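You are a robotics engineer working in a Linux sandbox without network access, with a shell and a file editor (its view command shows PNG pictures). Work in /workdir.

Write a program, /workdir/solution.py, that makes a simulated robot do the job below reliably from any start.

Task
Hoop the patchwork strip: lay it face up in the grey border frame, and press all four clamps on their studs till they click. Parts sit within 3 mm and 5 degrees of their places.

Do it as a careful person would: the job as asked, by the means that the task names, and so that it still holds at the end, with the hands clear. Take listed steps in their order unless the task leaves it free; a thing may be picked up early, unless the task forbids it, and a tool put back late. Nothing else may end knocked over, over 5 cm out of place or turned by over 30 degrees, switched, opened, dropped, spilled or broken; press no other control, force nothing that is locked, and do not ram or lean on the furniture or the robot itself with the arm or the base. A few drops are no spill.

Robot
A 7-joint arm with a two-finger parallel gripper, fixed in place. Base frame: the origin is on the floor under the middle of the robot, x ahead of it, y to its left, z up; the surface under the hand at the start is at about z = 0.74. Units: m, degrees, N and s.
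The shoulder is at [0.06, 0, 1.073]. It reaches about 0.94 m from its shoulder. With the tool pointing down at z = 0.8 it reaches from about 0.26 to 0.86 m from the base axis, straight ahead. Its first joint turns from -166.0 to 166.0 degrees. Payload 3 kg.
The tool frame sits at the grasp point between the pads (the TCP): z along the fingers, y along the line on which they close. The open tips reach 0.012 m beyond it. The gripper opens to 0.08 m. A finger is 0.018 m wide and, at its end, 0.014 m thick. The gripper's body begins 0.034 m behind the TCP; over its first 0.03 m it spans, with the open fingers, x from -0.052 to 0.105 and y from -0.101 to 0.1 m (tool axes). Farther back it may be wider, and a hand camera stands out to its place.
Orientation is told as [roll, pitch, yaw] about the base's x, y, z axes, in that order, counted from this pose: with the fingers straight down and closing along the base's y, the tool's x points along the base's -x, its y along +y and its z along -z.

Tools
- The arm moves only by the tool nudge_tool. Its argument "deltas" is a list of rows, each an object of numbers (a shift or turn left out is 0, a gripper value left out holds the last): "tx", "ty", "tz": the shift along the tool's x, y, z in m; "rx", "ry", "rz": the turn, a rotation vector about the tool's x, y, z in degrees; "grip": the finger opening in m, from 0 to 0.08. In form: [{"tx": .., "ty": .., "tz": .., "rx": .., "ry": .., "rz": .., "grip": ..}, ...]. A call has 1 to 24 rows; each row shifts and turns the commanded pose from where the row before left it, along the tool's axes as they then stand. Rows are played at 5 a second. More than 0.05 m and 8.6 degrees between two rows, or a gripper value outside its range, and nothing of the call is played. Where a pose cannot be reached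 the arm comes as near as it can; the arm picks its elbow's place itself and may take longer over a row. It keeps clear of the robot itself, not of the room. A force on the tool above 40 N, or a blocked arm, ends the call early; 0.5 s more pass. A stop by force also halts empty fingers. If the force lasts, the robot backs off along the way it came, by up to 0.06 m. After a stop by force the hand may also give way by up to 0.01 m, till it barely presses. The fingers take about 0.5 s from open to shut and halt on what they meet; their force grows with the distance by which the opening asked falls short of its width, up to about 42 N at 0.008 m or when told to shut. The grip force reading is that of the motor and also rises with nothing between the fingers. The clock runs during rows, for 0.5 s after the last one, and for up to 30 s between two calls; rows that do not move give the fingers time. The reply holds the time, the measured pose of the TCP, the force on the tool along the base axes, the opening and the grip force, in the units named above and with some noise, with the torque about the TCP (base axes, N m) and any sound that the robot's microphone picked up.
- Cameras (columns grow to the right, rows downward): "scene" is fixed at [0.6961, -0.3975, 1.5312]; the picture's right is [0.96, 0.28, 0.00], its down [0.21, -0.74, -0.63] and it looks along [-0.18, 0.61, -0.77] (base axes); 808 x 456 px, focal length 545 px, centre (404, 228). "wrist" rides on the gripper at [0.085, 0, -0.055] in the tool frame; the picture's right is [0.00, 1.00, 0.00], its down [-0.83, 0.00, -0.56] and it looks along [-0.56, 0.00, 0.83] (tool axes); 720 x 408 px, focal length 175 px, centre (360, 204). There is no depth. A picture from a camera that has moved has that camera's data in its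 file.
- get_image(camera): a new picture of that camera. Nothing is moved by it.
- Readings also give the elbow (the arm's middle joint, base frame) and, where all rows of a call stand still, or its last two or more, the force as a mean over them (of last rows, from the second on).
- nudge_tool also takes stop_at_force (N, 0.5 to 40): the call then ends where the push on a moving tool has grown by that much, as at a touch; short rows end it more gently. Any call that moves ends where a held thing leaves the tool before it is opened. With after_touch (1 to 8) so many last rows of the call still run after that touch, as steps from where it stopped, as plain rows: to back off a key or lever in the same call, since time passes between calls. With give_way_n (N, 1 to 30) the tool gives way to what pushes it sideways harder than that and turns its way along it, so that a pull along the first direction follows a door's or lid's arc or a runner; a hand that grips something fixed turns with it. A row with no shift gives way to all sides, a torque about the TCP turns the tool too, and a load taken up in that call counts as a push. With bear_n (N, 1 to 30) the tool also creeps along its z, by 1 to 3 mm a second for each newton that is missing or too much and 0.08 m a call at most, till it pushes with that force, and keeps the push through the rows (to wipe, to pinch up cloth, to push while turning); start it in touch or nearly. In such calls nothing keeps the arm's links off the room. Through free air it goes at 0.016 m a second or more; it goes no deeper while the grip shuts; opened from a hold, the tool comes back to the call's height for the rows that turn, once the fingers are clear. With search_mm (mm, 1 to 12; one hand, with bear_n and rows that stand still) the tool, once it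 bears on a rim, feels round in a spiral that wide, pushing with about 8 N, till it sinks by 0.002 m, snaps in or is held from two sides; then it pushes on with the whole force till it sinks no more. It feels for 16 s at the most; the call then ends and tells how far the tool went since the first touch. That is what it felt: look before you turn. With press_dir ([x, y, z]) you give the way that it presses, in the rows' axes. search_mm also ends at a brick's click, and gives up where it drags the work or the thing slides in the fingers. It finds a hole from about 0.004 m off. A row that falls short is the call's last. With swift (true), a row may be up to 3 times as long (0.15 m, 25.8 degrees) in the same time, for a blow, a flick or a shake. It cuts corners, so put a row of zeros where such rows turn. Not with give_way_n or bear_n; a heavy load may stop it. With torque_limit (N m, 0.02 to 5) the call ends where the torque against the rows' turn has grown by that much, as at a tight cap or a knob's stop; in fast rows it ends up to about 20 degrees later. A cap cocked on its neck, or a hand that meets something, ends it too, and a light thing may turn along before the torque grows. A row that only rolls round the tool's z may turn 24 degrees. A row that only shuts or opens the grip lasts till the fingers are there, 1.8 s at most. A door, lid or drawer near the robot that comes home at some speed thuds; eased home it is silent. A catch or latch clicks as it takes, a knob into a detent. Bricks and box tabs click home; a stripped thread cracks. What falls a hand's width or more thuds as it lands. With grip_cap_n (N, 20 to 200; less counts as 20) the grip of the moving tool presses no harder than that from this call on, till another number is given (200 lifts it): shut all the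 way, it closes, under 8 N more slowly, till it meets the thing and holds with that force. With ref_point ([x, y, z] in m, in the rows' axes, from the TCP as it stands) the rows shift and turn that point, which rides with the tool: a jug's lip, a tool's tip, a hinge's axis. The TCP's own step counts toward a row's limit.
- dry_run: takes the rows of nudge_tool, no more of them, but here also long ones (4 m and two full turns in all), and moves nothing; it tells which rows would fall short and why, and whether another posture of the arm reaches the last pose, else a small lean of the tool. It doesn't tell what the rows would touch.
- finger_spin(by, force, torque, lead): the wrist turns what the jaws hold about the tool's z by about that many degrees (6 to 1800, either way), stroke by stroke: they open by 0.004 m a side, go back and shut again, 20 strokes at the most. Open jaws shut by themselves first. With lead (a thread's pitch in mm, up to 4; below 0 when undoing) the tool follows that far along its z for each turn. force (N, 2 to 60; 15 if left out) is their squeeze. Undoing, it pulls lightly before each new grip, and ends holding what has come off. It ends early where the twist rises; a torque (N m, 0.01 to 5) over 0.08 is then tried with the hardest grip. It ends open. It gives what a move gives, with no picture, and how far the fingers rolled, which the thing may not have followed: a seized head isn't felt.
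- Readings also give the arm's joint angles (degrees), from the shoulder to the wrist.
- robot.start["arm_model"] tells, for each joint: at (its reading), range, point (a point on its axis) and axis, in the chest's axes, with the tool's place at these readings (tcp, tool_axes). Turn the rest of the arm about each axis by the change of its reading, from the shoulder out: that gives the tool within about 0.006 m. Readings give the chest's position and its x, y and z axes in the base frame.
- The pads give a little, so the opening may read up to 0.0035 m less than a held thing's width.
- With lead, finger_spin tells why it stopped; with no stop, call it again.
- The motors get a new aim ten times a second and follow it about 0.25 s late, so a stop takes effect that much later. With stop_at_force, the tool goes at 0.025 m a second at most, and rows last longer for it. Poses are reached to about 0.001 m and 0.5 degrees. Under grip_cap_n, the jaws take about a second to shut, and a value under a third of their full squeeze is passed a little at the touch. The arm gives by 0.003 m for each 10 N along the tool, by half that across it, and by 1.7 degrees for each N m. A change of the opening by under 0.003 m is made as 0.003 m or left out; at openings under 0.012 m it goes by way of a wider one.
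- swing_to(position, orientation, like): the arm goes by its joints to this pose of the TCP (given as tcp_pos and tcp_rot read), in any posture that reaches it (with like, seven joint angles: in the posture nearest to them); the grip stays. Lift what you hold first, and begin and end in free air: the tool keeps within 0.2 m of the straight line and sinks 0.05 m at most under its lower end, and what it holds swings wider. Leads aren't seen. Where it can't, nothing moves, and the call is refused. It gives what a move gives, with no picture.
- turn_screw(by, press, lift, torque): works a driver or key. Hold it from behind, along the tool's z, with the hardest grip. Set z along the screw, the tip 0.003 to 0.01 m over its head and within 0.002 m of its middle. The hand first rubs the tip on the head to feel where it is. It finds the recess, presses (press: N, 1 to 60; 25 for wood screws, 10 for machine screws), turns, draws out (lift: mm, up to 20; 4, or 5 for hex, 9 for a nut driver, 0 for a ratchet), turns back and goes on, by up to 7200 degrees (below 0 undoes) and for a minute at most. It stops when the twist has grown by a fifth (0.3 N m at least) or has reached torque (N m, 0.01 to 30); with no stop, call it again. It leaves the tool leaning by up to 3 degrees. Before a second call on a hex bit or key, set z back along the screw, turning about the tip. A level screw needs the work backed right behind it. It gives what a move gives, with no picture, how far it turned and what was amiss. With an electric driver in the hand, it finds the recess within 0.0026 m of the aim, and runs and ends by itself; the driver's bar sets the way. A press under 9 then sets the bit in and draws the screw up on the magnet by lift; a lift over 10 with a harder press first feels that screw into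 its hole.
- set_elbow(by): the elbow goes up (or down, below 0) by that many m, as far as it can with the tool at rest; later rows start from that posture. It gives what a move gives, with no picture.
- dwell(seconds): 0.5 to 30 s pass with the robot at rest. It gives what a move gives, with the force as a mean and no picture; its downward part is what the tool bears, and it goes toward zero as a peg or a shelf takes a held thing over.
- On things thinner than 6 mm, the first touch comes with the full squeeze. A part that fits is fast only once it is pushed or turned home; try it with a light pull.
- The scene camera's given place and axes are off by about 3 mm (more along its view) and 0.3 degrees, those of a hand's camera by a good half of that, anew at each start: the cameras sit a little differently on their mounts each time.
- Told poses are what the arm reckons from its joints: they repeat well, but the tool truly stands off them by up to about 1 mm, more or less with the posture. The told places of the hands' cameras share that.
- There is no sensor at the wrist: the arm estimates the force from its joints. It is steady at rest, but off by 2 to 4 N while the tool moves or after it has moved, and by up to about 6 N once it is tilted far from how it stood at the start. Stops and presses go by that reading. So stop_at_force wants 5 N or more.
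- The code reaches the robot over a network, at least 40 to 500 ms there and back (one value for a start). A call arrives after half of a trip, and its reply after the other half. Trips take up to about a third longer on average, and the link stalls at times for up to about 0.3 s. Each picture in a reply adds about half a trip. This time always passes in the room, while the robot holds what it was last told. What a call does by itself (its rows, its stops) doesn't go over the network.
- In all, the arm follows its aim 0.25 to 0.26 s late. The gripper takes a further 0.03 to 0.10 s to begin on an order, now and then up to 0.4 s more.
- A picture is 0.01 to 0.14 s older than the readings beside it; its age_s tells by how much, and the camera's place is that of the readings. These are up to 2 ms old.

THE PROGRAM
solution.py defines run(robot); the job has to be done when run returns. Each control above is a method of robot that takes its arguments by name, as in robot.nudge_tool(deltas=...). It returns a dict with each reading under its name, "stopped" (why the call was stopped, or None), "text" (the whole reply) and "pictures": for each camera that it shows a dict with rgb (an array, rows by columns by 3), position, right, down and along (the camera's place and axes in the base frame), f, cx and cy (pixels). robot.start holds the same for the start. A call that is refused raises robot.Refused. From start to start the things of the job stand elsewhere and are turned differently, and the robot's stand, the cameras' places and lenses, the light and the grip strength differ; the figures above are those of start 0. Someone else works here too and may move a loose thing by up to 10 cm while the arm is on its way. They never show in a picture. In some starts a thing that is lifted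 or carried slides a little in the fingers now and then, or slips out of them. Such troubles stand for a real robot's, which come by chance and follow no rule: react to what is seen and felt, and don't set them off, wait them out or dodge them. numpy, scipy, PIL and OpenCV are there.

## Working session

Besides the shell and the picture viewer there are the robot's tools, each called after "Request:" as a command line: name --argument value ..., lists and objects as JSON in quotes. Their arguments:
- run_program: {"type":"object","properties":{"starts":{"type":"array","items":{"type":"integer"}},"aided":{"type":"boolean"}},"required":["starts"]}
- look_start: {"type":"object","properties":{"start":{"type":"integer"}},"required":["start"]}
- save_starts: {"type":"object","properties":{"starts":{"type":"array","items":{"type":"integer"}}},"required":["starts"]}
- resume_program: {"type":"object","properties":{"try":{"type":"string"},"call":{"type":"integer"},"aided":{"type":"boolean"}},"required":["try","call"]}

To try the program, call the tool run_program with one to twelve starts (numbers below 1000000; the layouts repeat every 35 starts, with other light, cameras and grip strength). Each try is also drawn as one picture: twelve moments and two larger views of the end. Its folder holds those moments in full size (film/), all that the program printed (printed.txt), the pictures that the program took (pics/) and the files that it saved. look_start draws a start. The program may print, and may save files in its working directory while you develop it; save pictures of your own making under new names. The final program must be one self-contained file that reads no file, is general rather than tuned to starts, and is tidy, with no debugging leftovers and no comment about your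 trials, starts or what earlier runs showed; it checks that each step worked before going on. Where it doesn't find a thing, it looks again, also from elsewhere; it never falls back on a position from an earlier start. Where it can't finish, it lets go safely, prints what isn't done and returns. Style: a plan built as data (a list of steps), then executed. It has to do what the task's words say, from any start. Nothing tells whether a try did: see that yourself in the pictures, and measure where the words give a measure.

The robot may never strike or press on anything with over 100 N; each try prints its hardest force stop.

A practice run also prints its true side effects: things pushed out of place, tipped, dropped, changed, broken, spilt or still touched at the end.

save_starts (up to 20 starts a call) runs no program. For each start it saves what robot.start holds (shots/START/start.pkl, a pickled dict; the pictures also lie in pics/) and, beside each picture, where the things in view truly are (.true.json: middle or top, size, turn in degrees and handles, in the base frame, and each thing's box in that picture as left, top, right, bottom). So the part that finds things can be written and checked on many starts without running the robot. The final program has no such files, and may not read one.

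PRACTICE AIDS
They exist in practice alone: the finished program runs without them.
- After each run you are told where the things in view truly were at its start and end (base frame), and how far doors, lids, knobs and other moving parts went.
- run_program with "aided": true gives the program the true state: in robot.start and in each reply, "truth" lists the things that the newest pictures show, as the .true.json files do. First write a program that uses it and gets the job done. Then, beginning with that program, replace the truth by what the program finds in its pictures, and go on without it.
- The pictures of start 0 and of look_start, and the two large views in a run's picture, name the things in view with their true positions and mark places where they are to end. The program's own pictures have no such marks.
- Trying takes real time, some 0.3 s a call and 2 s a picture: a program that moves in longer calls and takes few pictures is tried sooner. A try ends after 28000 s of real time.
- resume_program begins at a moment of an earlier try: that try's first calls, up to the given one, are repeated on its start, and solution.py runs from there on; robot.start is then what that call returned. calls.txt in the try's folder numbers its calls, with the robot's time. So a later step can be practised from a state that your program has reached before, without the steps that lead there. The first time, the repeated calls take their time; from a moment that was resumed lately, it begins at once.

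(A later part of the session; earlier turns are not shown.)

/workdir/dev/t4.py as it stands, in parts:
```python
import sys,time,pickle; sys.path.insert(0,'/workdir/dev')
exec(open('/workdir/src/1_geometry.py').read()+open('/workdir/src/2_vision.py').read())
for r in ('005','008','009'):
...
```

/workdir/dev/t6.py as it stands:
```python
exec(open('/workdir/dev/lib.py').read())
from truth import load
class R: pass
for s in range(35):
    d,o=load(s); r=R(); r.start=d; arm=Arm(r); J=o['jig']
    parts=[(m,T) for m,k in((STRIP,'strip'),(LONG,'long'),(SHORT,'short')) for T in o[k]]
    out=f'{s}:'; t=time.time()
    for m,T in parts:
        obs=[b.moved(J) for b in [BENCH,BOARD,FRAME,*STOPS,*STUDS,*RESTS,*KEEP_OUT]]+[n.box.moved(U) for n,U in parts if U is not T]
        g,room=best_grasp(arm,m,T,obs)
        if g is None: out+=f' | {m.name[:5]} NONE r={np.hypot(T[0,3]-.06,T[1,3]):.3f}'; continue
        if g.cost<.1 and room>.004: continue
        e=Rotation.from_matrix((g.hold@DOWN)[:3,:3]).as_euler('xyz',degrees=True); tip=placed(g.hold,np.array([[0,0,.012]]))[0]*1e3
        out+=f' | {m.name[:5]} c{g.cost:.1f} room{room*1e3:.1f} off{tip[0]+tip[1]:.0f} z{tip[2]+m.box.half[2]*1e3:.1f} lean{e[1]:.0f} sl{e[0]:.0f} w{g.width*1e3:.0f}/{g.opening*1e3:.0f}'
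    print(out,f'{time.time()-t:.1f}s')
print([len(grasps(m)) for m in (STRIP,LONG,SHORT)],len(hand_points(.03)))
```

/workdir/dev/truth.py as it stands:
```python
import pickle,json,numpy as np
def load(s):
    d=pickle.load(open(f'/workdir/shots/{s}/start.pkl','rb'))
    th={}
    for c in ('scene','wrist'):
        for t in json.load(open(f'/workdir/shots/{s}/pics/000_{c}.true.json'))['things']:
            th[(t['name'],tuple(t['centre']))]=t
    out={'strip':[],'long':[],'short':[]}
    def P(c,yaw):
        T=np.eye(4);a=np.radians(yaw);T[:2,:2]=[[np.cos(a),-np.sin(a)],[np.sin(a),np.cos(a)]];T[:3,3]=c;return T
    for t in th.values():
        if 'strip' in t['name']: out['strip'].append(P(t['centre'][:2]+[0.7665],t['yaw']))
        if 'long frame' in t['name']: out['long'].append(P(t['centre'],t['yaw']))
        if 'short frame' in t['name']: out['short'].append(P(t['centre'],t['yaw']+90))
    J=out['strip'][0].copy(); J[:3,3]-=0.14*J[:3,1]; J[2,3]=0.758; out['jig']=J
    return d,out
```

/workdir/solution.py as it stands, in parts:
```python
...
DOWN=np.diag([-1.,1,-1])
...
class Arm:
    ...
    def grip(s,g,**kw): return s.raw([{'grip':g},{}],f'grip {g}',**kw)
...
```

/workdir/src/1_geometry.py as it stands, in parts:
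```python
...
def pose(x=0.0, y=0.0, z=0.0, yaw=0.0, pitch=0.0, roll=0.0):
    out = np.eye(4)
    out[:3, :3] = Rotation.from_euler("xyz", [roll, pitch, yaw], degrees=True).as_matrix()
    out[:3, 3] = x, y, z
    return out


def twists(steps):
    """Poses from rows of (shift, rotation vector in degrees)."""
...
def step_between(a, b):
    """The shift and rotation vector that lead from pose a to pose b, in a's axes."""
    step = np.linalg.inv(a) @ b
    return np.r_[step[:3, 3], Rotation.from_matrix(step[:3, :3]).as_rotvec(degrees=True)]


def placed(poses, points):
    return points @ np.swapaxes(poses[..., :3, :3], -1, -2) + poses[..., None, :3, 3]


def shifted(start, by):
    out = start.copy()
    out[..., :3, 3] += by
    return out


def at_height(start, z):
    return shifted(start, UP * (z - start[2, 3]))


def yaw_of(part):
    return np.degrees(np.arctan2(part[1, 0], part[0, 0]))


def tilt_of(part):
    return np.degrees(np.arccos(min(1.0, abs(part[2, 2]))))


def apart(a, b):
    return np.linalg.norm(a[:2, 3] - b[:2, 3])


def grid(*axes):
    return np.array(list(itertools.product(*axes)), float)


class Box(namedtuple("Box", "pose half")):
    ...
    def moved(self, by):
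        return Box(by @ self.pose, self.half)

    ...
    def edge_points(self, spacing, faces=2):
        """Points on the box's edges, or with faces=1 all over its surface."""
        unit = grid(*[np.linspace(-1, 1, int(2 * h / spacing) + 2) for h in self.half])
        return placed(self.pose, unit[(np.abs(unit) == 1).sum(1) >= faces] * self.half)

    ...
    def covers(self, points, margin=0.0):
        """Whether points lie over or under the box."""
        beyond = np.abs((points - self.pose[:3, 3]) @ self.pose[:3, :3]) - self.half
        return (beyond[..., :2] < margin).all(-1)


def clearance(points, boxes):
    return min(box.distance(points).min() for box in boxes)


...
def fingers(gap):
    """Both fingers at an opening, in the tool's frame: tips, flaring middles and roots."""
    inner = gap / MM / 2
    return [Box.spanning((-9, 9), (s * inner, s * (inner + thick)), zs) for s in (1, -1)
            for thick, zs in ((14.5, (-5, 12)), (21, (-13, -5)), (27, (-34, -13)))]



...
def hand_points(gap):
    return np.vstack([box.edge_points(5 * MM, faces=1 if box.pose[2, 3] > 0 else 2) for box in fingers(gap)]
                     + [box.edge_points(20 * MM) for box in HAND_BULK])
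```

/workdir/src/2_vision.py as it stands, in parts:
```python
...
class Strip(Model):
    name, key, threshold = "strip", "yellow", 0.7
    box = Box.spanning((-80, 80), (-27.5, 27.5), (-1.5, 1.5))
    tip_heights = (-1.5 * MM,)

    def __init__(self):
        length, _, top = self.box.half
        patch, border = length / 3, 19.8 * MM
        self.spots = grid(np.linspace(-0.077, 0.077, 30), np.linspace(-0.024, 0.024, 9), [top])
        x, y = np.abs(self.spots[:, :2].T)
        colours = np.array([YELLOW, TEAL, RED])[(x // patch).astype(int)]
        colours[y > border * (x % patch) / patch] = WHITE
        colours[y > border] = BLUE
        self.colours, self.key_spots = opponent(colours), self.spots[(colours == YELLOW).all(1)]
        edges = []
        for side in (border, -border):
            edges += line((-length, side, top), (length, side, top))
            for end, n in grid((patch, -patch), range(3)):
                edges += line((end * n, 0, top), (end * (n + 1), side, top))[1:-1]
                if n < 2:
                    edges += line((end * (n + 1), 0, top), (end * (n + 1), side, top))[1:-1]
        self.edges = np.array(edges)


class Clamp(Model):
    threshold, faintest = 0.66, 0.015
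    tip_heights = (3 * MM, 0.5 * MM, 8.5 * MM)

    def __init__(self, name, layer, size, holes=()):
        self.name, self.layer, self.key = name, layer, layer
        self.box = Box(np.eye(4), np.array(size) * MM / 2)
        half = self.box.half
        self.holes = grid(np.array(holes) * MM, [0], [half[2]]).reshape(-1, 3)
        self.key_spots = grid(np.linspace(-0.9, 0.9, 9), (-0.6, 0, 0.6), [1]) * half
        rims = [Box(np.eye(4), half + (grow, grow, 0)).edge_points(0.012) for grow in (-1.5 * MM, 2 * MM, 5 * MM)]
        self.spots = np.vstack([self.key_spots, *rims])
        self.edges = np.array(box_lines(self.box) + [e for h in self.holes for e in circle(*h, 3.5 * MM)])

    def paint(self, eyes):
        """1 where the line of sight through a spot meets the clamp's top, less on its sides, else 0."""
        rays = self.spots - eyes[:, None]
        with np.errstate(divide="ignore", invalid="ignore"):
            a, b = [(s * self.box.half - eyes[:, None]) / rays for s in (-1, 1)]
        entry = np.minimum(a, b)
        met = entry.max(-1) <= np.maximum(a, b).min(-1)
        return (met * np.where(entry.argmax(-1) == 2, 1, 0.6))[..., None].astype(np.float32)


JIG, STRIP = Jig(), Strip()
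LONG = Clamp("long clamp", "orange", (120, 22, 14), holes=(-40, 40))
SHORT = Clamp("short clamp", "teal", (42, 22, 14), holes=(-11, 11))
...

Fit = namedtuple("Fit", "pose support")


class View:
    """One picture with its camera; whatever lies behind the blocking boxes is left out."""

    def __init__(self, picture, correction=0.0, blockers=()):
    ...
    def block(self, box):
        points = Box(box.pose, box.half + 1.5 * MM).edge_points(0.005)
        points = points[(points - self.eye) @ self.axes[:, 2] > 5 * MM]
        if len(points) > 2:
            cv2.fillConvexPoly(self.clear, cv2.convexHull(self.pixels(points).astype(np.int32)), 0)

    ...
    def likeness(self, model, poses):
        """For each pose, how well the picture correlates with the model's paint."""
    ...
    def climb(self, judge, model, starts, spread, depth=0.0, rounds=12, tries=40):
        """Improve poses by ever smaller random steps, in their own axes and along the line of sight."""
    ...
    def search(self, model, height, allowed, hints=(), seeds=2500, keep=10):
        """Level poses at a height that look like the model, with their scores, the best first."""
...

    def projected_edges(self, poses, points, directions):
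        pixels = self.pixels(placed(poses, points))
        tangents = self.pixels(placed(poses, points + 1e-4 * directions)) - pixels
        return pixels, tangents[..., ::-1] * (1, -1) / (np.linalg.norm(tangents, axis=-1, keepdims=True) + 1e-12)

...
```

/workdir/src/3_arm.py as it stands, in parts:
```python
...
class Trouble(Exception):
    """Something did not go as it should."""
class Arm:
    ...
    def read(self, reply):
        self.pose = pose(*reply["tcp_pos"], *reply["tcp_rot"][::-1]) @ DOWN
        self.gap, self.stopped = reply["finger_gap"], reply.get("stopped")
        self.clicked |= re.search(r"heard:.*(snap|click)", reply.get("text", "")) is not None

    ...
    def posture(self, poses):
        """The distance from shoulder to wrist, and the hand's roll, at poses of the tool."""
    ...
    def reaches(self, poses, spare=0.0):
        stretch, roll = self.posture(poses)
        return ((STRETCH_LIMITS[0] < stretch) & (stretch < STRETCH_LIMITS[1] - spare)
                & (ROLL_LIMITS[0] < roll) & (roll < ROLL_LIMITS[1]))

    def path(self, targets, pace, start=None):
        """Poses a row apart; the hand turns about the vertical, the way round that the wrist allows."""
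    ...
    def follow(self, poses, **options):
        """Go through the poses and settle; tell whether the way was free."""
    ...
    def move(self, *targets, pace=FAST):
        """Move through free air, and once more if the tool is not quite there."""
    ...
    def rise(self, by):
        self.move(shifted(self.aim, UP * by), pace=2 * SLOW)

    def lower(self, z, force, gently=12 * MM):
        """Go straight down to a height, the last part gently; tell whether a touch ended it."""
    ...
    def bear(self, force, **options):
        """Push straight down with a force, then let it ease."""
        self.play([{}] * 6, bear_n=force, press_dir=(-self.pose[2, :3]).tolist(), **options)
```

View /workdir/dev/a.png

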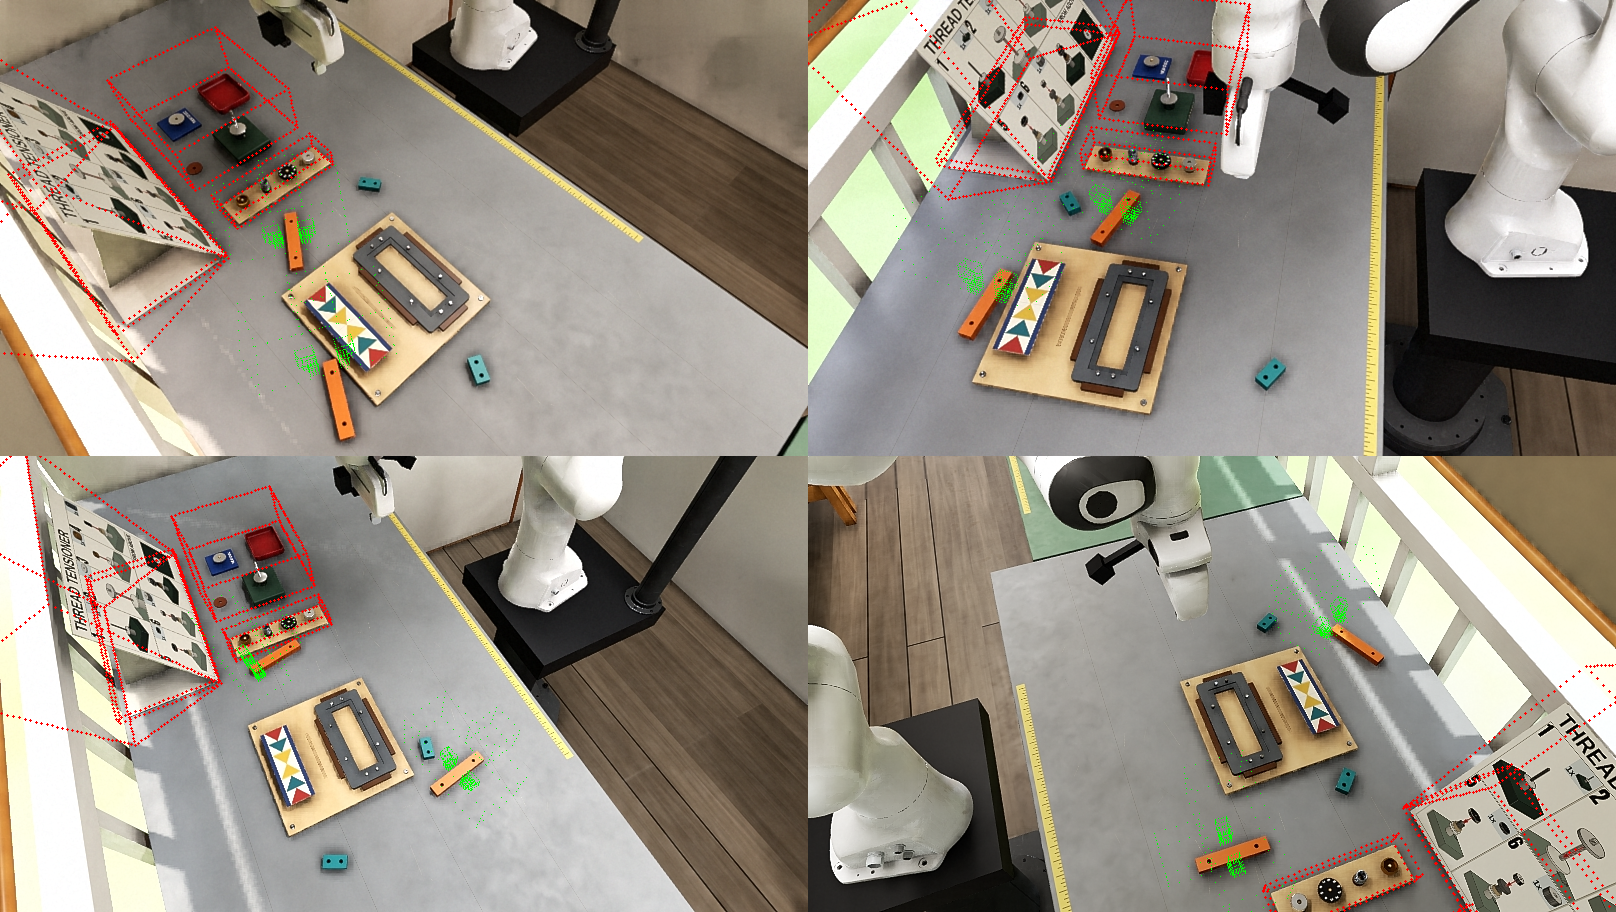

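```bash
cd /workdir; sed -i 's/for n,U in parts if U is not T\]/for n,U in parts if U is not T and n is not STRIP]/' dev/t6.py; python dev/t6.py | grep -E '^(1|19|22|30|34):'
python - <<'EOF'
p='/workdir/src/2_vision.py'; s=open(p).read()
s=s.replace('''    def projected_edges(self''','''    def examine(self, model, height, allowed, hints=()):
        """The best close-up fit of a part, lying flat at the height if it does so, else any way."""
        def judged(start, spread):
            fit = self.fit(model, start, spread)
            good = allowed(fit.pose[None, :3, 3])[0] and self.likeness(model, fit.pose[None])[0] > model.threshold - 0.1
            return fit if good else Fit(start, 0.0)

        fits = [judged(start, LYING_FLAT) for start, score in self.search(model, height, allowed, hints)[:2]
                if score > model.threshold - 0.1]
        if not any(fit.support > 0.8 for fit in fits):
            starts = [start for z in TABLE_Z + np.array([7, 17, 27]) * MM
                      for start, _ in self.search(model, z, allowed, keep=4)[:2]]
            if starts:
                starts = self.climb(self.likeness, model, starts * 3, (3 * MM, 3 * MM, 0, 6, 6, 3), depth=6 * MM,
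                                    rounds=20)[0]
                fits += [judged(start, LYING_ANY_WAY) for start in starts[:4]]
        return sorted((fit for fit in fits if fit.support > 0.6), key=lambda fit: -fit.support)

    def projected_edges(self''')
s=s.replace('''Fit = namedtuple("Fit", "pose support")
''','''Fit = namedtuple("Fit", "pose support")
# How far a fit may leave its prior: shifts and turns in the thing's own axes.
LYING_FLAT = (2 * MM, 2 * MM, 0.4 * MM, 0.3, 0.3, 2)
LYING_ANY_WAY = (2 * MM, 2 * MM, 2 * MM, 4, 4, 2)
IN_ITS_STOPS = (1.5 * MM, 1.5 * MM, 0.4 * MM, 0.15, 0.15, 0.7)
''')
open(p,'w').write(s)
EOF
cat > src/5_job.py <<'EOF'


# ---------------------------------------------------------------------------- the job

HOVER = 55 * MM                                   # the hand looks from that far over a grasp
CARRY_Z = FRAME_Z + 20 * MM                       # the underside of a carried part
IN_THE_FINGERS = np.array([5 * MM, 0.6 * MM, 2.5 * MM, 1.5, 4, 0.7])    # along the tool's axes
Held = namedtuple("Held", "model hold width")


def flips(part, count=2):
    return [part @ pose(yaw=360 * i / count) for i in range(count)]


class Job:
    def __init__(self, robot):
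        self.robot, self.arm = robot, Arm(robot)
        self.home = self.arm.pose
        self.jig = self.frame = self.held = None
        self.wrist_error, self.scene_error = np.zeros(3), np.zeros(3)
        self.loose = {STRIP: [], LONG: [], SHORT: []}
        self.fitted = []

    # ---- what stands where

    def obstacles(self):
        return ([box.moved(self.jig) for box in [BENCH, BOARD, FRAME, *STOPS, *STUDS, *RESTS, *KEEP_OUT]]
                + self.fitted_boxes()
                + [model.box.moved(part) for model, parts in self.loose.items() for part in parts])

    def fitted_boxes(self):
        return [model.box.moved(self.frame @ seat) for model, seat in self.fitted]

    def on_bench(self, points):
        taken = [box.moved(self.jig) for box in KEEP_OUT] + self.fitted_boxes()
        return BENCH.moved(self.jig).covers(points) & ~np.any([box.covers(points) for box in taken], axis=0)

    def note(self, model, sightings):
        """Keep the newest places of the loose parts of a kind."""
        kept = []
        for part in [*sightings, *self.loose[model]]:
            if not any(model.box.moved(other).covers(part[:3, 3], 9 * MM) for other in kept):
                kept.append(part)
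        self.loose[model] = kept[:model.count - sum(m is model for m, _ in self.fitted)]

    def forget(self, model, part):
        self.loose[model] = [other for other in self.loose[model] if other is not part]

    # ---- looking

    def view(self, camera="wrist", picture=None):
        if picture is None:
            picture = self.robot.get_image(camera=camera)["pictures"][camera]
        hand = [box.moved(self.arm.pose) for box in [*fingers(self.arm.gap), PALM]]
        error = self.scene_error if camera == "scene" else self.arm.pose[:3, :3] @ self.wrist_error
        return View(picture, error, hand + [box for box in self.fitted_boxes() if box.half[2] > 5 * MM])

    def over(self, spot, height):
        """The upright tool over a spot, lined up with it and turned least from how it stands."""
        tools = np.array([at_height(turned, spot[2, 3] + height) @ DOWN for turned in flips(spot)])
        return self.handiest(tools)

    def handiest(self, tools):
        turning = np.abs(self.arm.posture(tools)[1] - self.arm.posture(self.arm.pose)[1])
        return tools[np.argmin(turning + 1000 * ~self.arm.reaches(tools))]

    def views(self):
        """Pictures from here, and then from more and more other places."""
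        yield self.view("scene")
        yield self.view()
        if self.jig is None:
            lookouts = [pose(yaw=turn) @ self.home for turn in (-30, 30, 0)]
        else:
            lookouts = [self.jig @ pose(x, y, 0.15, yaw=90) @ DOWN
                        for x, y in ((0, -0.12), (-0.2, -0.1), (-0.15, 0.08), (0.12, 0.04), (0.2, -0.12))]
        for lookout in lookouts:
            if self.arm.reaches(lookout):
                self.travel(lookout)
                yield self.view()
                yield self.view("scene")

    def take_stock(self, view):
        for model in self.loose:
            height = (self.jig @ STRIP_REST)[2, 3] if model is STRIP else TABLE_Z + model.box.half[2]
            self.note(model, [part for part, score in view.search(model, height, self.on_bench)
                              if score > model.threshold])

    def recall(self, model):
        """The rough place of a loose part of that kind, the nearest first."""
        views = self.views()
        while not self.loose[model]:
            view = next(views, None)
            if view is None:
                raise Trouble(f"no {model.name} is to be seen")
            self.take_stock(view)
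        return min(self.loose[model], key=lambda part: apart(part, self.frame))

    def measure(self, model, expected):
        """The exact place of the part that should lie about there, from the hand camera."""
        view = self.view()
        self.forget(model, expected)
        for radius in (0.03, 0.15):
            fits = view.examine(model, expected[2, 3], lambda points: self.on_bench(points) & (
                np.linalg.norm(points[:, :2] - expected[:2, 3], axis=1) < radius + model.box.half[0]), [expected])
            if fits:
                part = min(fits, key=lambda fit: apart(fit.pose, expected) - 0.1 * fit.support).pose
                self.note(model, [part])
                return part
        self.take_stock(self.view("scene"))
        raise Trouble(f"the {model.name} is not where it was")

    def measure_frame(self, view):
        fit = view.fit(JIG, self.jig, IN_ITS_STOPS)
        if fit.support > 0.45:
            self.frame = pose(*fit.pose[:3, 3], yaw_of(fit.pose))

    def measure_held(self, view):
        """See how the part sits in the fingers now."""
        model, hold, _ = self.held
        spread = (np.abs(hold[:3, :3]) @ IN_THE_FINGERS.reshape(2, 3).T).T.ravel()
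        for scale in (1, 2.5):
            fit = view.fit(model, self.arm.pose @ np.linalg.inv(hold), scale * spread)
            if fit.support > 0.65:
                self.held = self.held._replace(hold=np.linalg.inv(fit.pose) @ self.arm.pose)
                view.block(model.box.moved(fit.pose))
                return
        raise Trouble(f"the {model.name} is not in the fingers as it should be")

    # ---- moving about

    def room(self, tools, obstacles):
        """The least distance that the hand and what it holds keep from the obstacles."""
        points = hand_points(round(self.arm.gap, 3))
        if self.held:
            points = np.r_[points, placed(np.linalg.inv(self.held.hold), self.held.model.box.edge_points(8 * MM))]
        return clearance(placed(np.array(tools), points), obstacles)

    def travel(self, target):
        """Go by the first way that is free: straight, raised, or turning over the frame."""
        if self.jig is None:
            return self.arm.move(target)
        ends, obstacles = [self.arm.aim, target], self.obstacles()
        level = max(end[2, 3] for end in ends) + 15 * MM
        raised = [at_height(end, level) for end in ends]
        central = [shifted(end, (self.jig[:3, 3] - end[:3, 3]) * (1, 1, 0)) for end in raised]
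        enough = min(6 * MM, self.room(ends, obstacles)) - MM

        def freedom(way):
            poses = np.array(self.arm.path(way, 15 * MM))
            return min(enough, self.room(poses, obstacles)) - (~self.arm.reaches(poses, -2 * MM)).any()

        self.arm.move(*max([[target], [*raised, target], [raised[0], *central, raised[1], target]], key=freedom))

    def carrying(self, tool):
        """The tool's pose, raised or lowered till the held part just clears the jig."""
        corners = self.held.model.box.moved(tool @ np.linalg.inv(self.held.hold)).corners()
        return shifted(tool, UP * (CARRY_Z - corners[:, 2].min()))

    # ---- taking and putting down

    def approach(self, model):
        """Hover over a loose part; gives its exact place and the way to take it."""
        part, seen_from = self.recall(model), None
        for _ in range(5):
            grasp, room = best_grasp(self.arm, model, part, self.obstacles())
            if grasp is None:
                self.forget(model, part)
                raise Trouble(f"the {model.name} is out of reach")
            hover = shifted(part @ grasp.hold, UP * HOVER)
            self.travel(hover)
            if abs(self.arm.gap - grasp.opening) > MM:
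                self.arm.grip(grasp.opening)
            if seen_from is not None and apart(seen_from, hover) < 0.03:
                return part, grasp, room
            part, seen_from = self.measure(model, part), hover
        raise Trouble(f"the {model.name} keeps changing its place")

    def pick(self, model, part, grasp, room):
        if room < LEAST_ROOM:
            raise Trouble(f"there is no room for the fingers beside the {model.name}")
        height = (part @ grasp.hold)[2, 3]
        for _ in range(2):
            if self.arm.pose[2, 3] > height + 3 * MM:
                self.arm.lower(height, 8, gently=15 * MM)
        if self.arm.pose[2, 3] > height + 3 * MM:
            raise Trouble(f"the fingers met something on the way to the {model.name}")
        self.arm.grip(*model.squeeze)
        if abs(self.arm.gap - grasp.width + MM) > 2.5 * MM:
            self.arm.grip(grasp.opening)
            raise Trouble(f"the fingers did not close on the {model.name}")
        # The pads centre the part and square it to themselves.
        inside = np.linalg.inv(self.arm.pose) @ part
        across = inside[:3, np.abs(inside[1, :3]).argmax()]
        square = np.degrees(np.cross(across * np.sign(across[1]), (0, 1, 0)))
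        inside[:3, :3], inside[1, 3] = twists(np.r_[0, 0, 0, square])[0, :3, :3] @ inside[:3, :3], 0
        self.held = Held(model, np.linalg.inv(inside), grasp.width)
        self.forget(model, part)
        self.arm.rise(max(10 * MM, self.carrying(self.arm.aim)[2, 3] - self.arm.aim[2, 3]))
        self.measure_held(self.view())

    def release(self):
        self.arm.grip(self.held.width + 8 * MM)
        self.held = None
        self.arm.rise(45 * MM)

    def set_aside(self):
        """Put the held part down where it is easy to take again."""
        model, hold, _ = self.held
        obstacles = self.obstacles()
        if model is STRIP:
            spots = flips(self.jig @ STRIP_REST)
        else:
            spots = [at_height(self.jig @ pose(x, y, 0, yaw), TABLE_Z + model.box.half[2]) for x, y, yaw
                     in grid(np.linspace(-0.28, 0.24, 14), np.linspace(-0.24, 0.16, 11), range(0, 360, 45))]
            spots = [spot for spot in spots if self.arm.reaches(spot @ hold, 0.04)]
            spots.sort(key=lambda spot: apart(spot, self.arm.pose) + apart(spot, self.frame) + abs(
                self.arm.posture(spot @ hold)[1] - self.arm.posture(self.arm.pose)[1]) * MM)
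            spots = (spot for spot in spots if self.arm.reaches(np.array(flips(spot)) @ DOWN, 0.04).any()
                     and clearance(model.box.moved(spot).edge_points(0.01), obstacles[1:]) > 0.035)
        for spot in spots:
            tool = spot @ hold
            if self.arm.reaches(tool) and self.room([shifted(tool, 4 * MM * UP)], obstacles) > LEAST_ROOM:
                self.travel(self.carrying(tool))
                self.arm.lower(tool[2, 3] - 3 * MM, 6)
                self.note(model, [spot])
                return self.release()
        raise Trouble(f"there is no free spot for the {model.name}")

    def seating_pose(self, seat):
        return self.handiest(np.array(flips(self.frame @ seat)) @ self.held.hold)

    def held_well(self, seat):
        """Whether the part can go to its seat, and be pressed there, as it is held."""
        model, hold, _ = self.held
        tool = self.seating_pose(seat)
        tips = placed(hold, FINGERTIP * UP[None])[0]
        return (self.arm.reaches(tool) and tilt_of(hold) < 13 and np.linalg.norm(tips[:2]) < model.off_centre
                and tips[2] > model.tip_heights[0] - model.box.half[2] - 2 * MM)

    def bring(self, model, seat, approached):
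        """Take the part, anew if it sits badly in the fingers, and hold it exactly over its seat."""
        for _ in range(3):
            self.pick(model, *approached)
            if self.held_well(seat) and self.line_up(seat):
                return
            self.set_aside()
            approached = self.approach(model)
        raise Trouble(f"the {model.name} won't sit well in the fingers")

    def line_up(self, seat):
        """Look at the held part and the frame together, and correct; tell whether it is still held well."""
        self.travel(self.carrying(self.seating_pose(seat)))
        view = self.view()
        self.measure_held(view)
        self.measure_frame(view)
        if not self.held_well(seat):
            return False
        self.arm.move(shifted(self.seating_pose(seat), UP * (self.held.model.drop + 4 * MM)), pace=SLOW)
        return True

    def touch_with_fingertips(self, part, model):
        """Set the shut fingers on the middle of a part's top."""
        top = at_height(pose(*part[:3, 3], yaw_of(part)), part[2, 3] + model.box.half[2])
        self.arm.grip(0, 20)
        self.travel(self.over(top, FINGERTIP + 20 * MM))
        if not self.arm.lower(top[2, 3] + FINGERTIP - 5 * MM, 5):
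            raise Trouble(f"the fingertips missed the {model.name}")

    def inspect(self, model, seat):
        """Look at a part that should be on its seat; gives its step from there."""
        self.travel(self.over(self.frame @ seat, 0.065))
        view = self.view()
        fit = view.fit(model, self.frame @ seat, LYING_ANY_WAY)
        if fit.support < 0.55:
            raise Trouble(f"the {model.name} is not on the frame")
        if model is not STRIP:
            view.block(model.box.moved(fit.pose))
        self.measure_frame(view)
        return step_between(self.frame @ seat, fit.pose)

    def lies_near(self, part, seat, within):
        return apart(part, self.frame @ seat) < within and abs(np.sin(np.radians(
            yaw_of(part) - yaw_of(self.frame @ seat)))) < 0.1

    def recover(self):
        """Get the hand empty and up, without dropping anything."""
        if self.held and abs(self.arm.gap - self.held.width) > 3 * MM:
            self.note(self.held.model, [self.arm.pose @ np.linalg.inv(self.held.hold)])
            self.held = None
        if self.held:
            self.arm.lower(self.arm.aim[2, 3] - 0.06, 6, gently=0.03)
            self.note(self.held.model, [self.arm.pose @ np.linalg.inv(self.held.hold)])
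            self.release()
        elif self.arm.pose[2, 3] < FRAME_Z + 0.05:
            self.arm.rise(0.04)

    # ---- the steps

    def find_jig(self):
        """Find the jig, then see it from two sides, which also shows how far the cameras are off."""
        def in_reach(points):
            return np.abs(np.linalg.norm(points[:, :2], axis=1) - 0.67) < 0.38

        self.jig = None
        first = [self.view(camera, picture) for camera, picture in sorted(self.robot.start["pictures"].items())]
        for view in itertools.chain(first, self.views()):
            strips = view.search(STRIP, FRAME_Z + STRIP_REST[2, 3], in_reach)[:1]
            hints = [turned @ np.linalg.inv(STRIP_REST) for strip, _ in strips for turned in flips(strip)]
            found = view.search(JIG, FRAME_Z, in_reach, hints, seeds=8000)
            if found and found[0][1] > JIG.threshold:
                break
        else:
            raise Trouble("the frame is not to be seen")
        rough = self.jig = self.frame = found[0][0]
        self.take_stock(view)
        equations, places, headings = [], [], []
        for turn in (90, 0):
            self.travel(self.over(self.jig @ pose(yaw=turn), 0.08))
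            close = View(self.robot.get_image(camera="wrist")["pictures"]["wrist"], 0.0,
                         [box.moved(self.arm.pose) for box in [*fingers(self.arm.gap), PALM]])
            start = close.climb(close.likeness, JIG, [self.jig] * 4, (0.01, 0.01, 0, 0, 0, 2))[0][0]
            fit = close.fit(JIG, start, (3 * MM, 3 * MM, 3 * MM, 0.3, 0.3, 1.5))
            if fit.support < 0.5:
                raise Trouble("the frame is not where it seemed to be")
            self.jig = pose(*fit.pose[:2, 3], FRAME_Z, yaw_of(fit.pose))
            equations.append(np.c_[np.eye(3, 2), -self.arm.pose[:3, :3]])
            places.append(fit.pose[:3, 3] - FRAME_Z * UP)
            headings.append(np.exp(1j * np.radians(yaw_of(fit.pose))))
        solution = np.linalg.lstsq(np.vstack(equations), np.concatenate(places), rcond=None)[0]
        self.jig = self.frame = pose(*solution[:2], FRAME_Z, np.angle(sum(headings), deg=True))
        self.wrist_error = solution[2:]
        correction = self.jig[:3, 3] - rough[:3, 3]
        self.loose = {model: [shifted(part, correction) for part in parts] for model, parts in self.loose.items()}
        if view is first[0]:
            self.scene_error = correction

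    def lay(self, model, seat):
        """Lay the strip in the frame's recess and smooth it in."""
        approached = self.approach(model)
        if self.lies_near(approached[0], seat, 5 * MM):
            self.forget(model, approached[0])
        else:
            self.bring(model, seat, approached)
            self.arm.lower(self.seating_pose(seat)[2, 3] - MM, 5)
            self.release()
        for _ in range(4):
            off = self.inspect(model, seat)
            if off[2] < 0.6 * MM and np.abs(off[3:5]).max() < 0.7 and np.abs(off[:2]).max() < 1.5 * MM:
                return self.fitted.append((model, seat))
            self.smooth(model, seat, off)
        raise Trouble("the strip won't go down into the frame")

    def smooth(self, model, seat, off):
        """With a light touch, slide the strip to its place and work it round till it drops in."""
        strip = self.frame @ seat @ twists(off * (1, 1, 1, 0, 0, 1))[0]
        self.touch_with_fingertips(strip, model)
        pressing = shifted(self.arm.aim, -2.5 * MM * UP)
        hold = np.linalg.inv(strip) @ pressing
        strokes = [pose(x * MM, y * MM, yaw=turn) for x, y, turn in (
            (0, 0, 0), (1.2, 1.2, 0.5), (1.2, -1.2, -0.5), (-1.2, -1.2, 0.5), (-1.2, 1.2, -0.5), (0, 0, 0))]
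        way = [at_height(self.frame @ seat @ stroke @ hold, pressing[2, 3]) for stroke in strokes]
        self.arm.follow(self.arm.path([pressing, *way], CREEP))
        self.arm.rise(25 * MM)

    def clamp(self, model, seat):
        """Set a clamp on its studs and press it till it clicks."""
        self.arm.clicked = False
        approached = self.approach(model)
        if self.lies_near(approached[0], seat, 1.5 * MM):
            self.forget(model, approached[0])
        else:
            self.bring(model, seat, approached)
            self.set_on_studs(model, seat)
        for force in (30, 30, None):
            off = self.inspect(model, seat)
            if np.abs(off[:2]).max() > 2.5 * MM:
                break
            if self.arm.clicked and off[2] < 1.5 * MM:
                return self.fitted.append((model, seat))
            if force:
                self.touch_with_fingertips(self.frame @ seat @ twists(off)[0], model)
                self.arm.bear(force)
                self.arm.rise(25 * MM)
        self.note(model, [self.frame @ seat @ twists(off)[0]])
        raise Trouble(f"the {model.name} did not click")

    def set_on_studs(self, model, seat):
        for again in (True, True, False):
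            home = self.seating_pose(seat)[2, 3]
            self.arm.lower(home - 2 * MM, 6, gently=20 * MM)
            if self.arm.pose[2, 3] > home + STUD_HEIGHT / 2:
                self.arm.bear(25, search_mm=4)
            if not self.arm.clicked and self.arm.pose[2, 3] < home + STUD_HEIGHT / 2:
                self.arm.bear(30)
            if self.arm.clicked or self.arm.pose[2, 3] < home + STUD_HEIGHT / 2:
                return self.release()
            self.arm.rise(10 * MM)
            if not (again and self.line_up(seat)):
                self.set_aside()
                raise Trouble(f"the {model.name} did not find its studs")

    def withdraw(self):
        self.arm.rise(0.1)


Step = namedtuple("Step", "name action arguments vital")
PLAN = [
    Step("find the frame", Job.find_jig, (), True),
    Step("lay the strip in the frame", Job.lay, (STRIP, pose(z=-1.5 * MM)), True),
    Step("press on the far long clamp", Job.clamp, (LONG, pose(0, 34.5 * MM, 7 * MM)), False),
    Step("press on the near long clamp", Job.clamp, (LONG, pose(0, -34.5 * MM, 7 * MM)), False),
    Step("press on the left short clamp", Job.clamp, (SHORT, pose(-87 * MM, 0, 7 * MM, yaw=90)), False),
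    Step("press on the right short clamp", Job.clamp, (SHORT, pose(87 * MM, 0, 7 * MM, yaw=90)), False),
    Step("take the hand away", Job.withdraw, (), False),
]
ATTEMPTS = 6


def carry_out(job, step):
    for _ in range(ATTEMPTS):
        try:
            step.action(job, *step.arguments)
            return True
        except (Trouble, job.robot.Refused) as trouble:
            print(f"{step.name}: {trouble}")
        try:
            job.recover()
        except (Trouble, job.robot.Refused) as trouble:
            print(f"letting go: {trouble}")
    return False


def run(robot):
    job, undone = Job(robot), []
    for index, step in enumerate(PLAN):
        if not carry_out(job, step):
            undone += PLAN[index:-1] if step.vital else [step]
            if step.vital:
                break
    print("Not done: " + "; ".join(step.name for step in undone) if undone else "The strip is hooped.")
EOF
python - <<'EOF'
p='/workdir/src/2_vision.py'; s=open(p).read()
s=s.replace('''    tip_heights = (-1.5 * MM,)
''','''    count, tip_heights, squeeze, off_centre, drop = 1, (-1.5 * MM,), (0.052, 20), 20 * MM, 11 * MM
''')
s=s.replace('''    tip_heights = (3 * MM, 0.5 * MM, 8.5 * MM)
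''','''    count, tip_heights, squeeze, drop = 2, (3 * MM, 0.5 * MM, 8.5 * MM), (0, 200), STUD_HEIGHT
''')
s=s.replace('''        half = self.box.half
        self.holes''','''        half = self.box.half
        self.off_centre = 4 * MM + half[0] / 5
        self.holes''')
open(p,'w').write(s)
EOF
cat > dev/debug_tail.py <<'EOF'


# ======== DEV ONLY ========
import pickle as _pk, time as _tm, traceback as _tb, sys as _sys
_T={'t':0,'n':-1,'robot':None,'log':[]}
def _d(T): return f'({T[0,3]*1e3:.1f},{T[1,3]*1e3:.1f},{T[2,3]*1e3:.1f}) y{yaw_of(T):.1f} t{tilt_of(T):.1f}'
def _caller():
    f=_sys._getframe(2); n=[]
    while f and f.f_code.co_name not in('carry_out','run'):
        if not f.f_code.co_name.startswith(('_','<')): n.append(f.f_code.co_name)
        f=f.f_back
    return '/'.join(n[::-1][-4:])
_play=Arm.play
def _p(self,rows,**o):
    r=self.robot.nudge_tool(deltas=rows,**o); self.read(r); _T['t']=r['time_s']
    ex=' | '.join(l for l in r['text'].split('\n') if l.startswith(('heard','stopped','the tool went')))
    e=step_between(self.aim,self.pose)
    print(f"{r['time_s']:.1f} {_caller()} n{len(rows)} {({k:v for k,v in o.items() if k!='press_dir'} or '')} {r['tcp_pos']} {r['tcp_rot']} e{np.linalg.norm(e[:3])*1e3:.1f}/{np.linalg.norm(e[3:]):.1f} F{r['ft_force']} g{r['finger_gap']}/{r['finger_force']} {ex[:170]}")
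    if self.stopped: self.aim=self.pose
Arm.play=_p
_vi=View.__init__
def _v(self,picture,correction=0.0,blockers=()):
    _vi(self,picture,correction,blockers); _T['n']+=1; self.n=_T['n']
    _T['log'].append(dict(pic=picture,correction=correction,blockers=[tuple(b) for b in blockers],fits=[],who=_caller(),t=_T['t']))
View.__init__=_v
_fit=View.fit
def _f(self,model,prior,spread):
    r=_fit(self,model,prior,spread); nm=getattr(model,'name','frame')
    print(f'   pic{self.n} {_caller()} {nm} {_d(r.pose)} sup {r.support:.2f} moved {np.round(step_between(prior,r.pose)*[1e3,1e3,1e3,1,1,1],1).tolist()}')
    _T['log'][self.n]['fits'].append((nm,prior,spread,r.pose,r.support)); return r
View.fit=_f
_se=View.search
def _s(self,model,*a,**k):
    r=_se(self,model,*a,**k); print(f'   pic{self.n} search {getattr(model,"name","frame")}',' '.join(f'{s:.2f}{_d(p)}' for p,s in r[:3] if s>.45)); return r
View.search=_s
_bg=best_grasp
def best_grasp(arm,model,part,obstacles,*a):
    g,room=_bg(arm,model,part,obstacles,*a)
    if g is not None:
        e=Rotation.from_matrix((g.hold@DOWN)[:3,:3]).as_euler('xyz',degrees=True); tip=placed(g.hold,np.array([[0,0,.012]]))[0]*1e3
        print(f'   grasp c{g.cost:.1f} room{room*1e3:.1f} off{tip[0]+tip[1]:.0f} z{tip[2]+model.box.half[2]*1e3:.1f} lean{e[1]:.0f} sl{e[0]:.0f} w{g.width*1e3:.0f}/{g.opening*1e3:.0f} stretch {arm.posture(part@g.hold)[0]:.3f}')
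    return g,room
_co=carry_out
def carry_out(job,step):
    print('=====',step.name); r=_co(job,step)
    if step.action is Job.find_jig: print('   errors',np.round(job.wrist_error*1e3,1),np.round(job.scene_error*1e3,1))
    return r
_ins=Job.inspect
def _i(self,model,seat):
    r=_ins(self,model,seat); print('   INSPECT',model.name,np.round(r*[1e3,1e3,1e3,1,1,1],2).tolist()); return r
Job.inspect=_i
_Tr=Trouble.__init__
def _t(self,*a): _Tr(self,*a); print('!!!!!',_T['t'],*a)
Trouble.__init__=_t
_run=run
def run(robot):
    try: _run(robot)
    except Exception: print('!!!!! CRASH',_tb.format_exc())
    finally: _pk.dump(_T['log'],open('views.pkl','wb'))
EOF
cat > dev/build.sh <<'EOF'
#!/bin/bash
cd /workdir; cat src/[0-9]_*.py > solution.py
[ "$1" = final ] || cat dev/debug_tail.py >> solution.py
python -c "import solution" && wc -l solution.py; rm -rf __pycache__
EOF
chmod +x dev/build.sh; dev/build.sh
```

```text
1: | long  c8.4 room2.5 off-6 z11.6 lean-20 sl0 w22/34 0.2s
19: | long  c14.2 room1.2 off52 z11.6 lean-20 sl0 w22/34 0.2s
22: | long  c19.5 room3.8 off-52 z9.5 lean-20 sl11 w22/34 0.0s
30: | long  c7.5 room4.3 off-52 z3.0 lean0 sl0 w22/29 0.3s
34: | long  c3.5 room6.0 off28 z3.0 lean0 sl0 w22/34 | short c7.0 room6.0 off0 z7.5 lean30 sl0 w42/54 | short c3.7 room2.5 off0 z8.5 lean0 sl0 w22/34 0.2s
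1114 solution.py
```

Request:
run_program --starts '[0]'

```text
start 0: the program ran to its end; ended at 253 s after 141 calls; force stops 0; side effects: none; picture: runs/010_start0/film.png
truly, at the start (base frame, m): patchwork strip middle [0.753, 0.187, 0.766], turned -90.0 degrees; long frame clamp middle [0.755, 0.401, 0.747], turned -30.0 degrees; long frame clamp middle [0.622, -0.051, 0.747], turned 145.0 degrees; short frame clamp middle [0.643, 0.386, 0.747], turned 150.0 degrees; short frame clamp middle [0.856, 0.038, 0.747], turned 47.0 degrees; thumb nut middle [0.58, -0.143, 0.762], turned -90.0 degrees; border frame middle [0.613, 0.187, 0.758], turned -90.0 degrees; number ring middle [0.632, -0.143, 0.76], turned -90.0 degrees; tension spring middle [0.684, -0.143, 0.766], turned -90.0 degrees; parts board middle [0.658, -0.143, 0.752], turned 0.0 degrees; spring cup middle [0.736, -0.143, 0.76], turned -90.0 degrees
truly, at the end (base frame, m): patchwork strip middle [0.614, 0.187, 0.756], turned -90.0 degrees; long frame clamp middle [0.58, 0.187, 0.765], turned -90.0 degrees; long frame clamp middle [0.648, 0.187, 0.765], turned 90.0 degrees; short frame clamp middle [0.614, 0.273, 0.765], turned 90.0 degrees; short frame clamp middle [0.614, 0.1, 0.765], turned 90.0 degrees; border frame middle [0.614, 0.187, 0.758], turned -90.0 degrees; number ring middle [0.632, -0.143, 0.76], turned -90.0 degrees; thumb nut middle [0.58, -0.143, 0.762], turned -90.0 degrees; tension spring middle [0.684, -0.143, 0.766], turned -90.0 degrees; parts board middle [0.658, -0.143, 0.752], turned 0.0 degrees; spring cup middle [0.736, -0.143, 0.76], turned -90.0 degrees; tensioner block middle [0.648, -0.283, 0.788], turned -90.0 degrees
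op_at_force': 5} [0.6112, 0.0992, 0.7844] [0.1, -0.1, 0.1] e3.0/0.2 F[0.7, 0.7, -0.1] g0.0/17.9 stopped in row 12: the force on the tool changed by as much as was asked; the commanded pose now lies on the row's line, as far along as the tool got
231.3 clamp/bear n6 {'bear_n': 30} [0.6126, 0.0993, 0.7841] [0.1, -0.2, 0.2] e1.6/0.3 F[-9.5, -0.7, 30.3] g0.0/18.1 
233.1 clamp/rise/move/follow n5  [0.6113, 0.099, 0.7953] [0.1, -0.1, 0.1] e14.1/0.2 F[-0.5, 2.6, -1.1] g0.0/18.1 
234.6 clamp/rise/move/follow n4  [0.6111, 0.099, 0.8093] [0.1, -0.1, 0.1] e0.2/0.2 F[0.4, 1.3, -1.3] g0.0/18.2 
236.0 inspect/travel/move/follow n3  [0.6125, 0.0995, 0.8302] [0.1, -0.1, 0.1] e0.6/0.3 F[-0.8, 1.4, -0.5] g0.0/18.2 
   pic28 clamp/inspect short clamp (613.2,99.4,766.6) y-0.1 t1.8 sup 0.69 moved [0.9, 0.4, 1.5, -0.3, -1.7, 0.0]
   pic28 clamp/inspect/measure_frame frame (613.7,186.3,758.1) y-90.1 t0.0 sup 1.00 moved [0.2, 0.6, 0.1, -0.0, -0.0, 0.0]
   INSPECT short clamp [-0.38, 0.08, 1.5, -0.3, -1.73, -0.06]
237.6 clamp/touch_with_fingertips/grip n2 {'grip_cap_n': 20} [0.6124, 0.0995, 0.83] [0.1, -0.1, 0.1] e0.6/0.3 F[-0.8, 1.4, -0.4] g0.0/18.1 
238.9 touch_with_fingertips/travel/move/follow n3  [0.6129, 0.0993, 0.8053] [0.1, -0.1, 0.1] e0.4/0.3 F[-1.0, 1.6, 1.3] g0.0/17.9 
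242.3 clamp/touch_with_fingertips/lower/follow n14 {'stop_at_force': 5} [0.6137, 0.0996, 0.7844] [0.1, -0.1, 0.1] e3.9/0.3 F[-0.3, 1.8, 0.5] g0.0/17.8 stopped in row 13: the force on the tool changed by as much as was asked; the commanded pose now lies on the row's line, as far along as the tool got
244.2 clamp/bear n6 {'bear_n': 30} [0.6137, 0.0997, 0.7843] [0.1, -0.1, 0.1] e0.6/0.3 F[-12.1, 0.0, 29.1] g0.0/18.1 
245.9 clamp/rise/move/follow n5  [0.6133, 0.0996, 0.7957] [0.1, -0.1, 0.1] e13.7/0.3 F[-1.3, 1.6, -2.2] g0.0/18.3 
247.5 clamp/rise/move/follow n4  [0.6134, 0.0997, 0.8088] [0.1, -0.1, 0.1] e0.7/0.3 F[-0.2, 0.7, -0.2] g0.0/18.5 
248.8 inspect/travel/move/follow n3  [0.614, 0.0999, 0.8296] [0.1, -0.1, 0.1] e0.9/0.2 F[0.9, 1.3, -0.9] g0.0/18.4 
   pic29 clamp/inspect short clamp (613.4,99.4,766.3) y0.2 t0.8 sup 0.76 moved [-0.1, 0.2, 1.2, 0.3, -0.7, 0.3]
   pic29 clamp/inspect/measure_frame frame (613.9,186.3,758.0) y-90.1 t0.0 sup 1.00 moved [0.2, 0.8, -0.0, 0.0, -0.0, -0.0]
   INSPECT short clamp [-0.23, 0.12, 1.3, 0.35, -0.73, 0.34]
===== take the hand away
252.4 withdraw/rise/move/follow n12  [0.6135, 0.0995, 0.9295] [0.1, -0.1, 0.1] e0.6/0.2 F[-0.9, 0.6, -0.6] g0.0/18.3 
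The strip is hooped.
```

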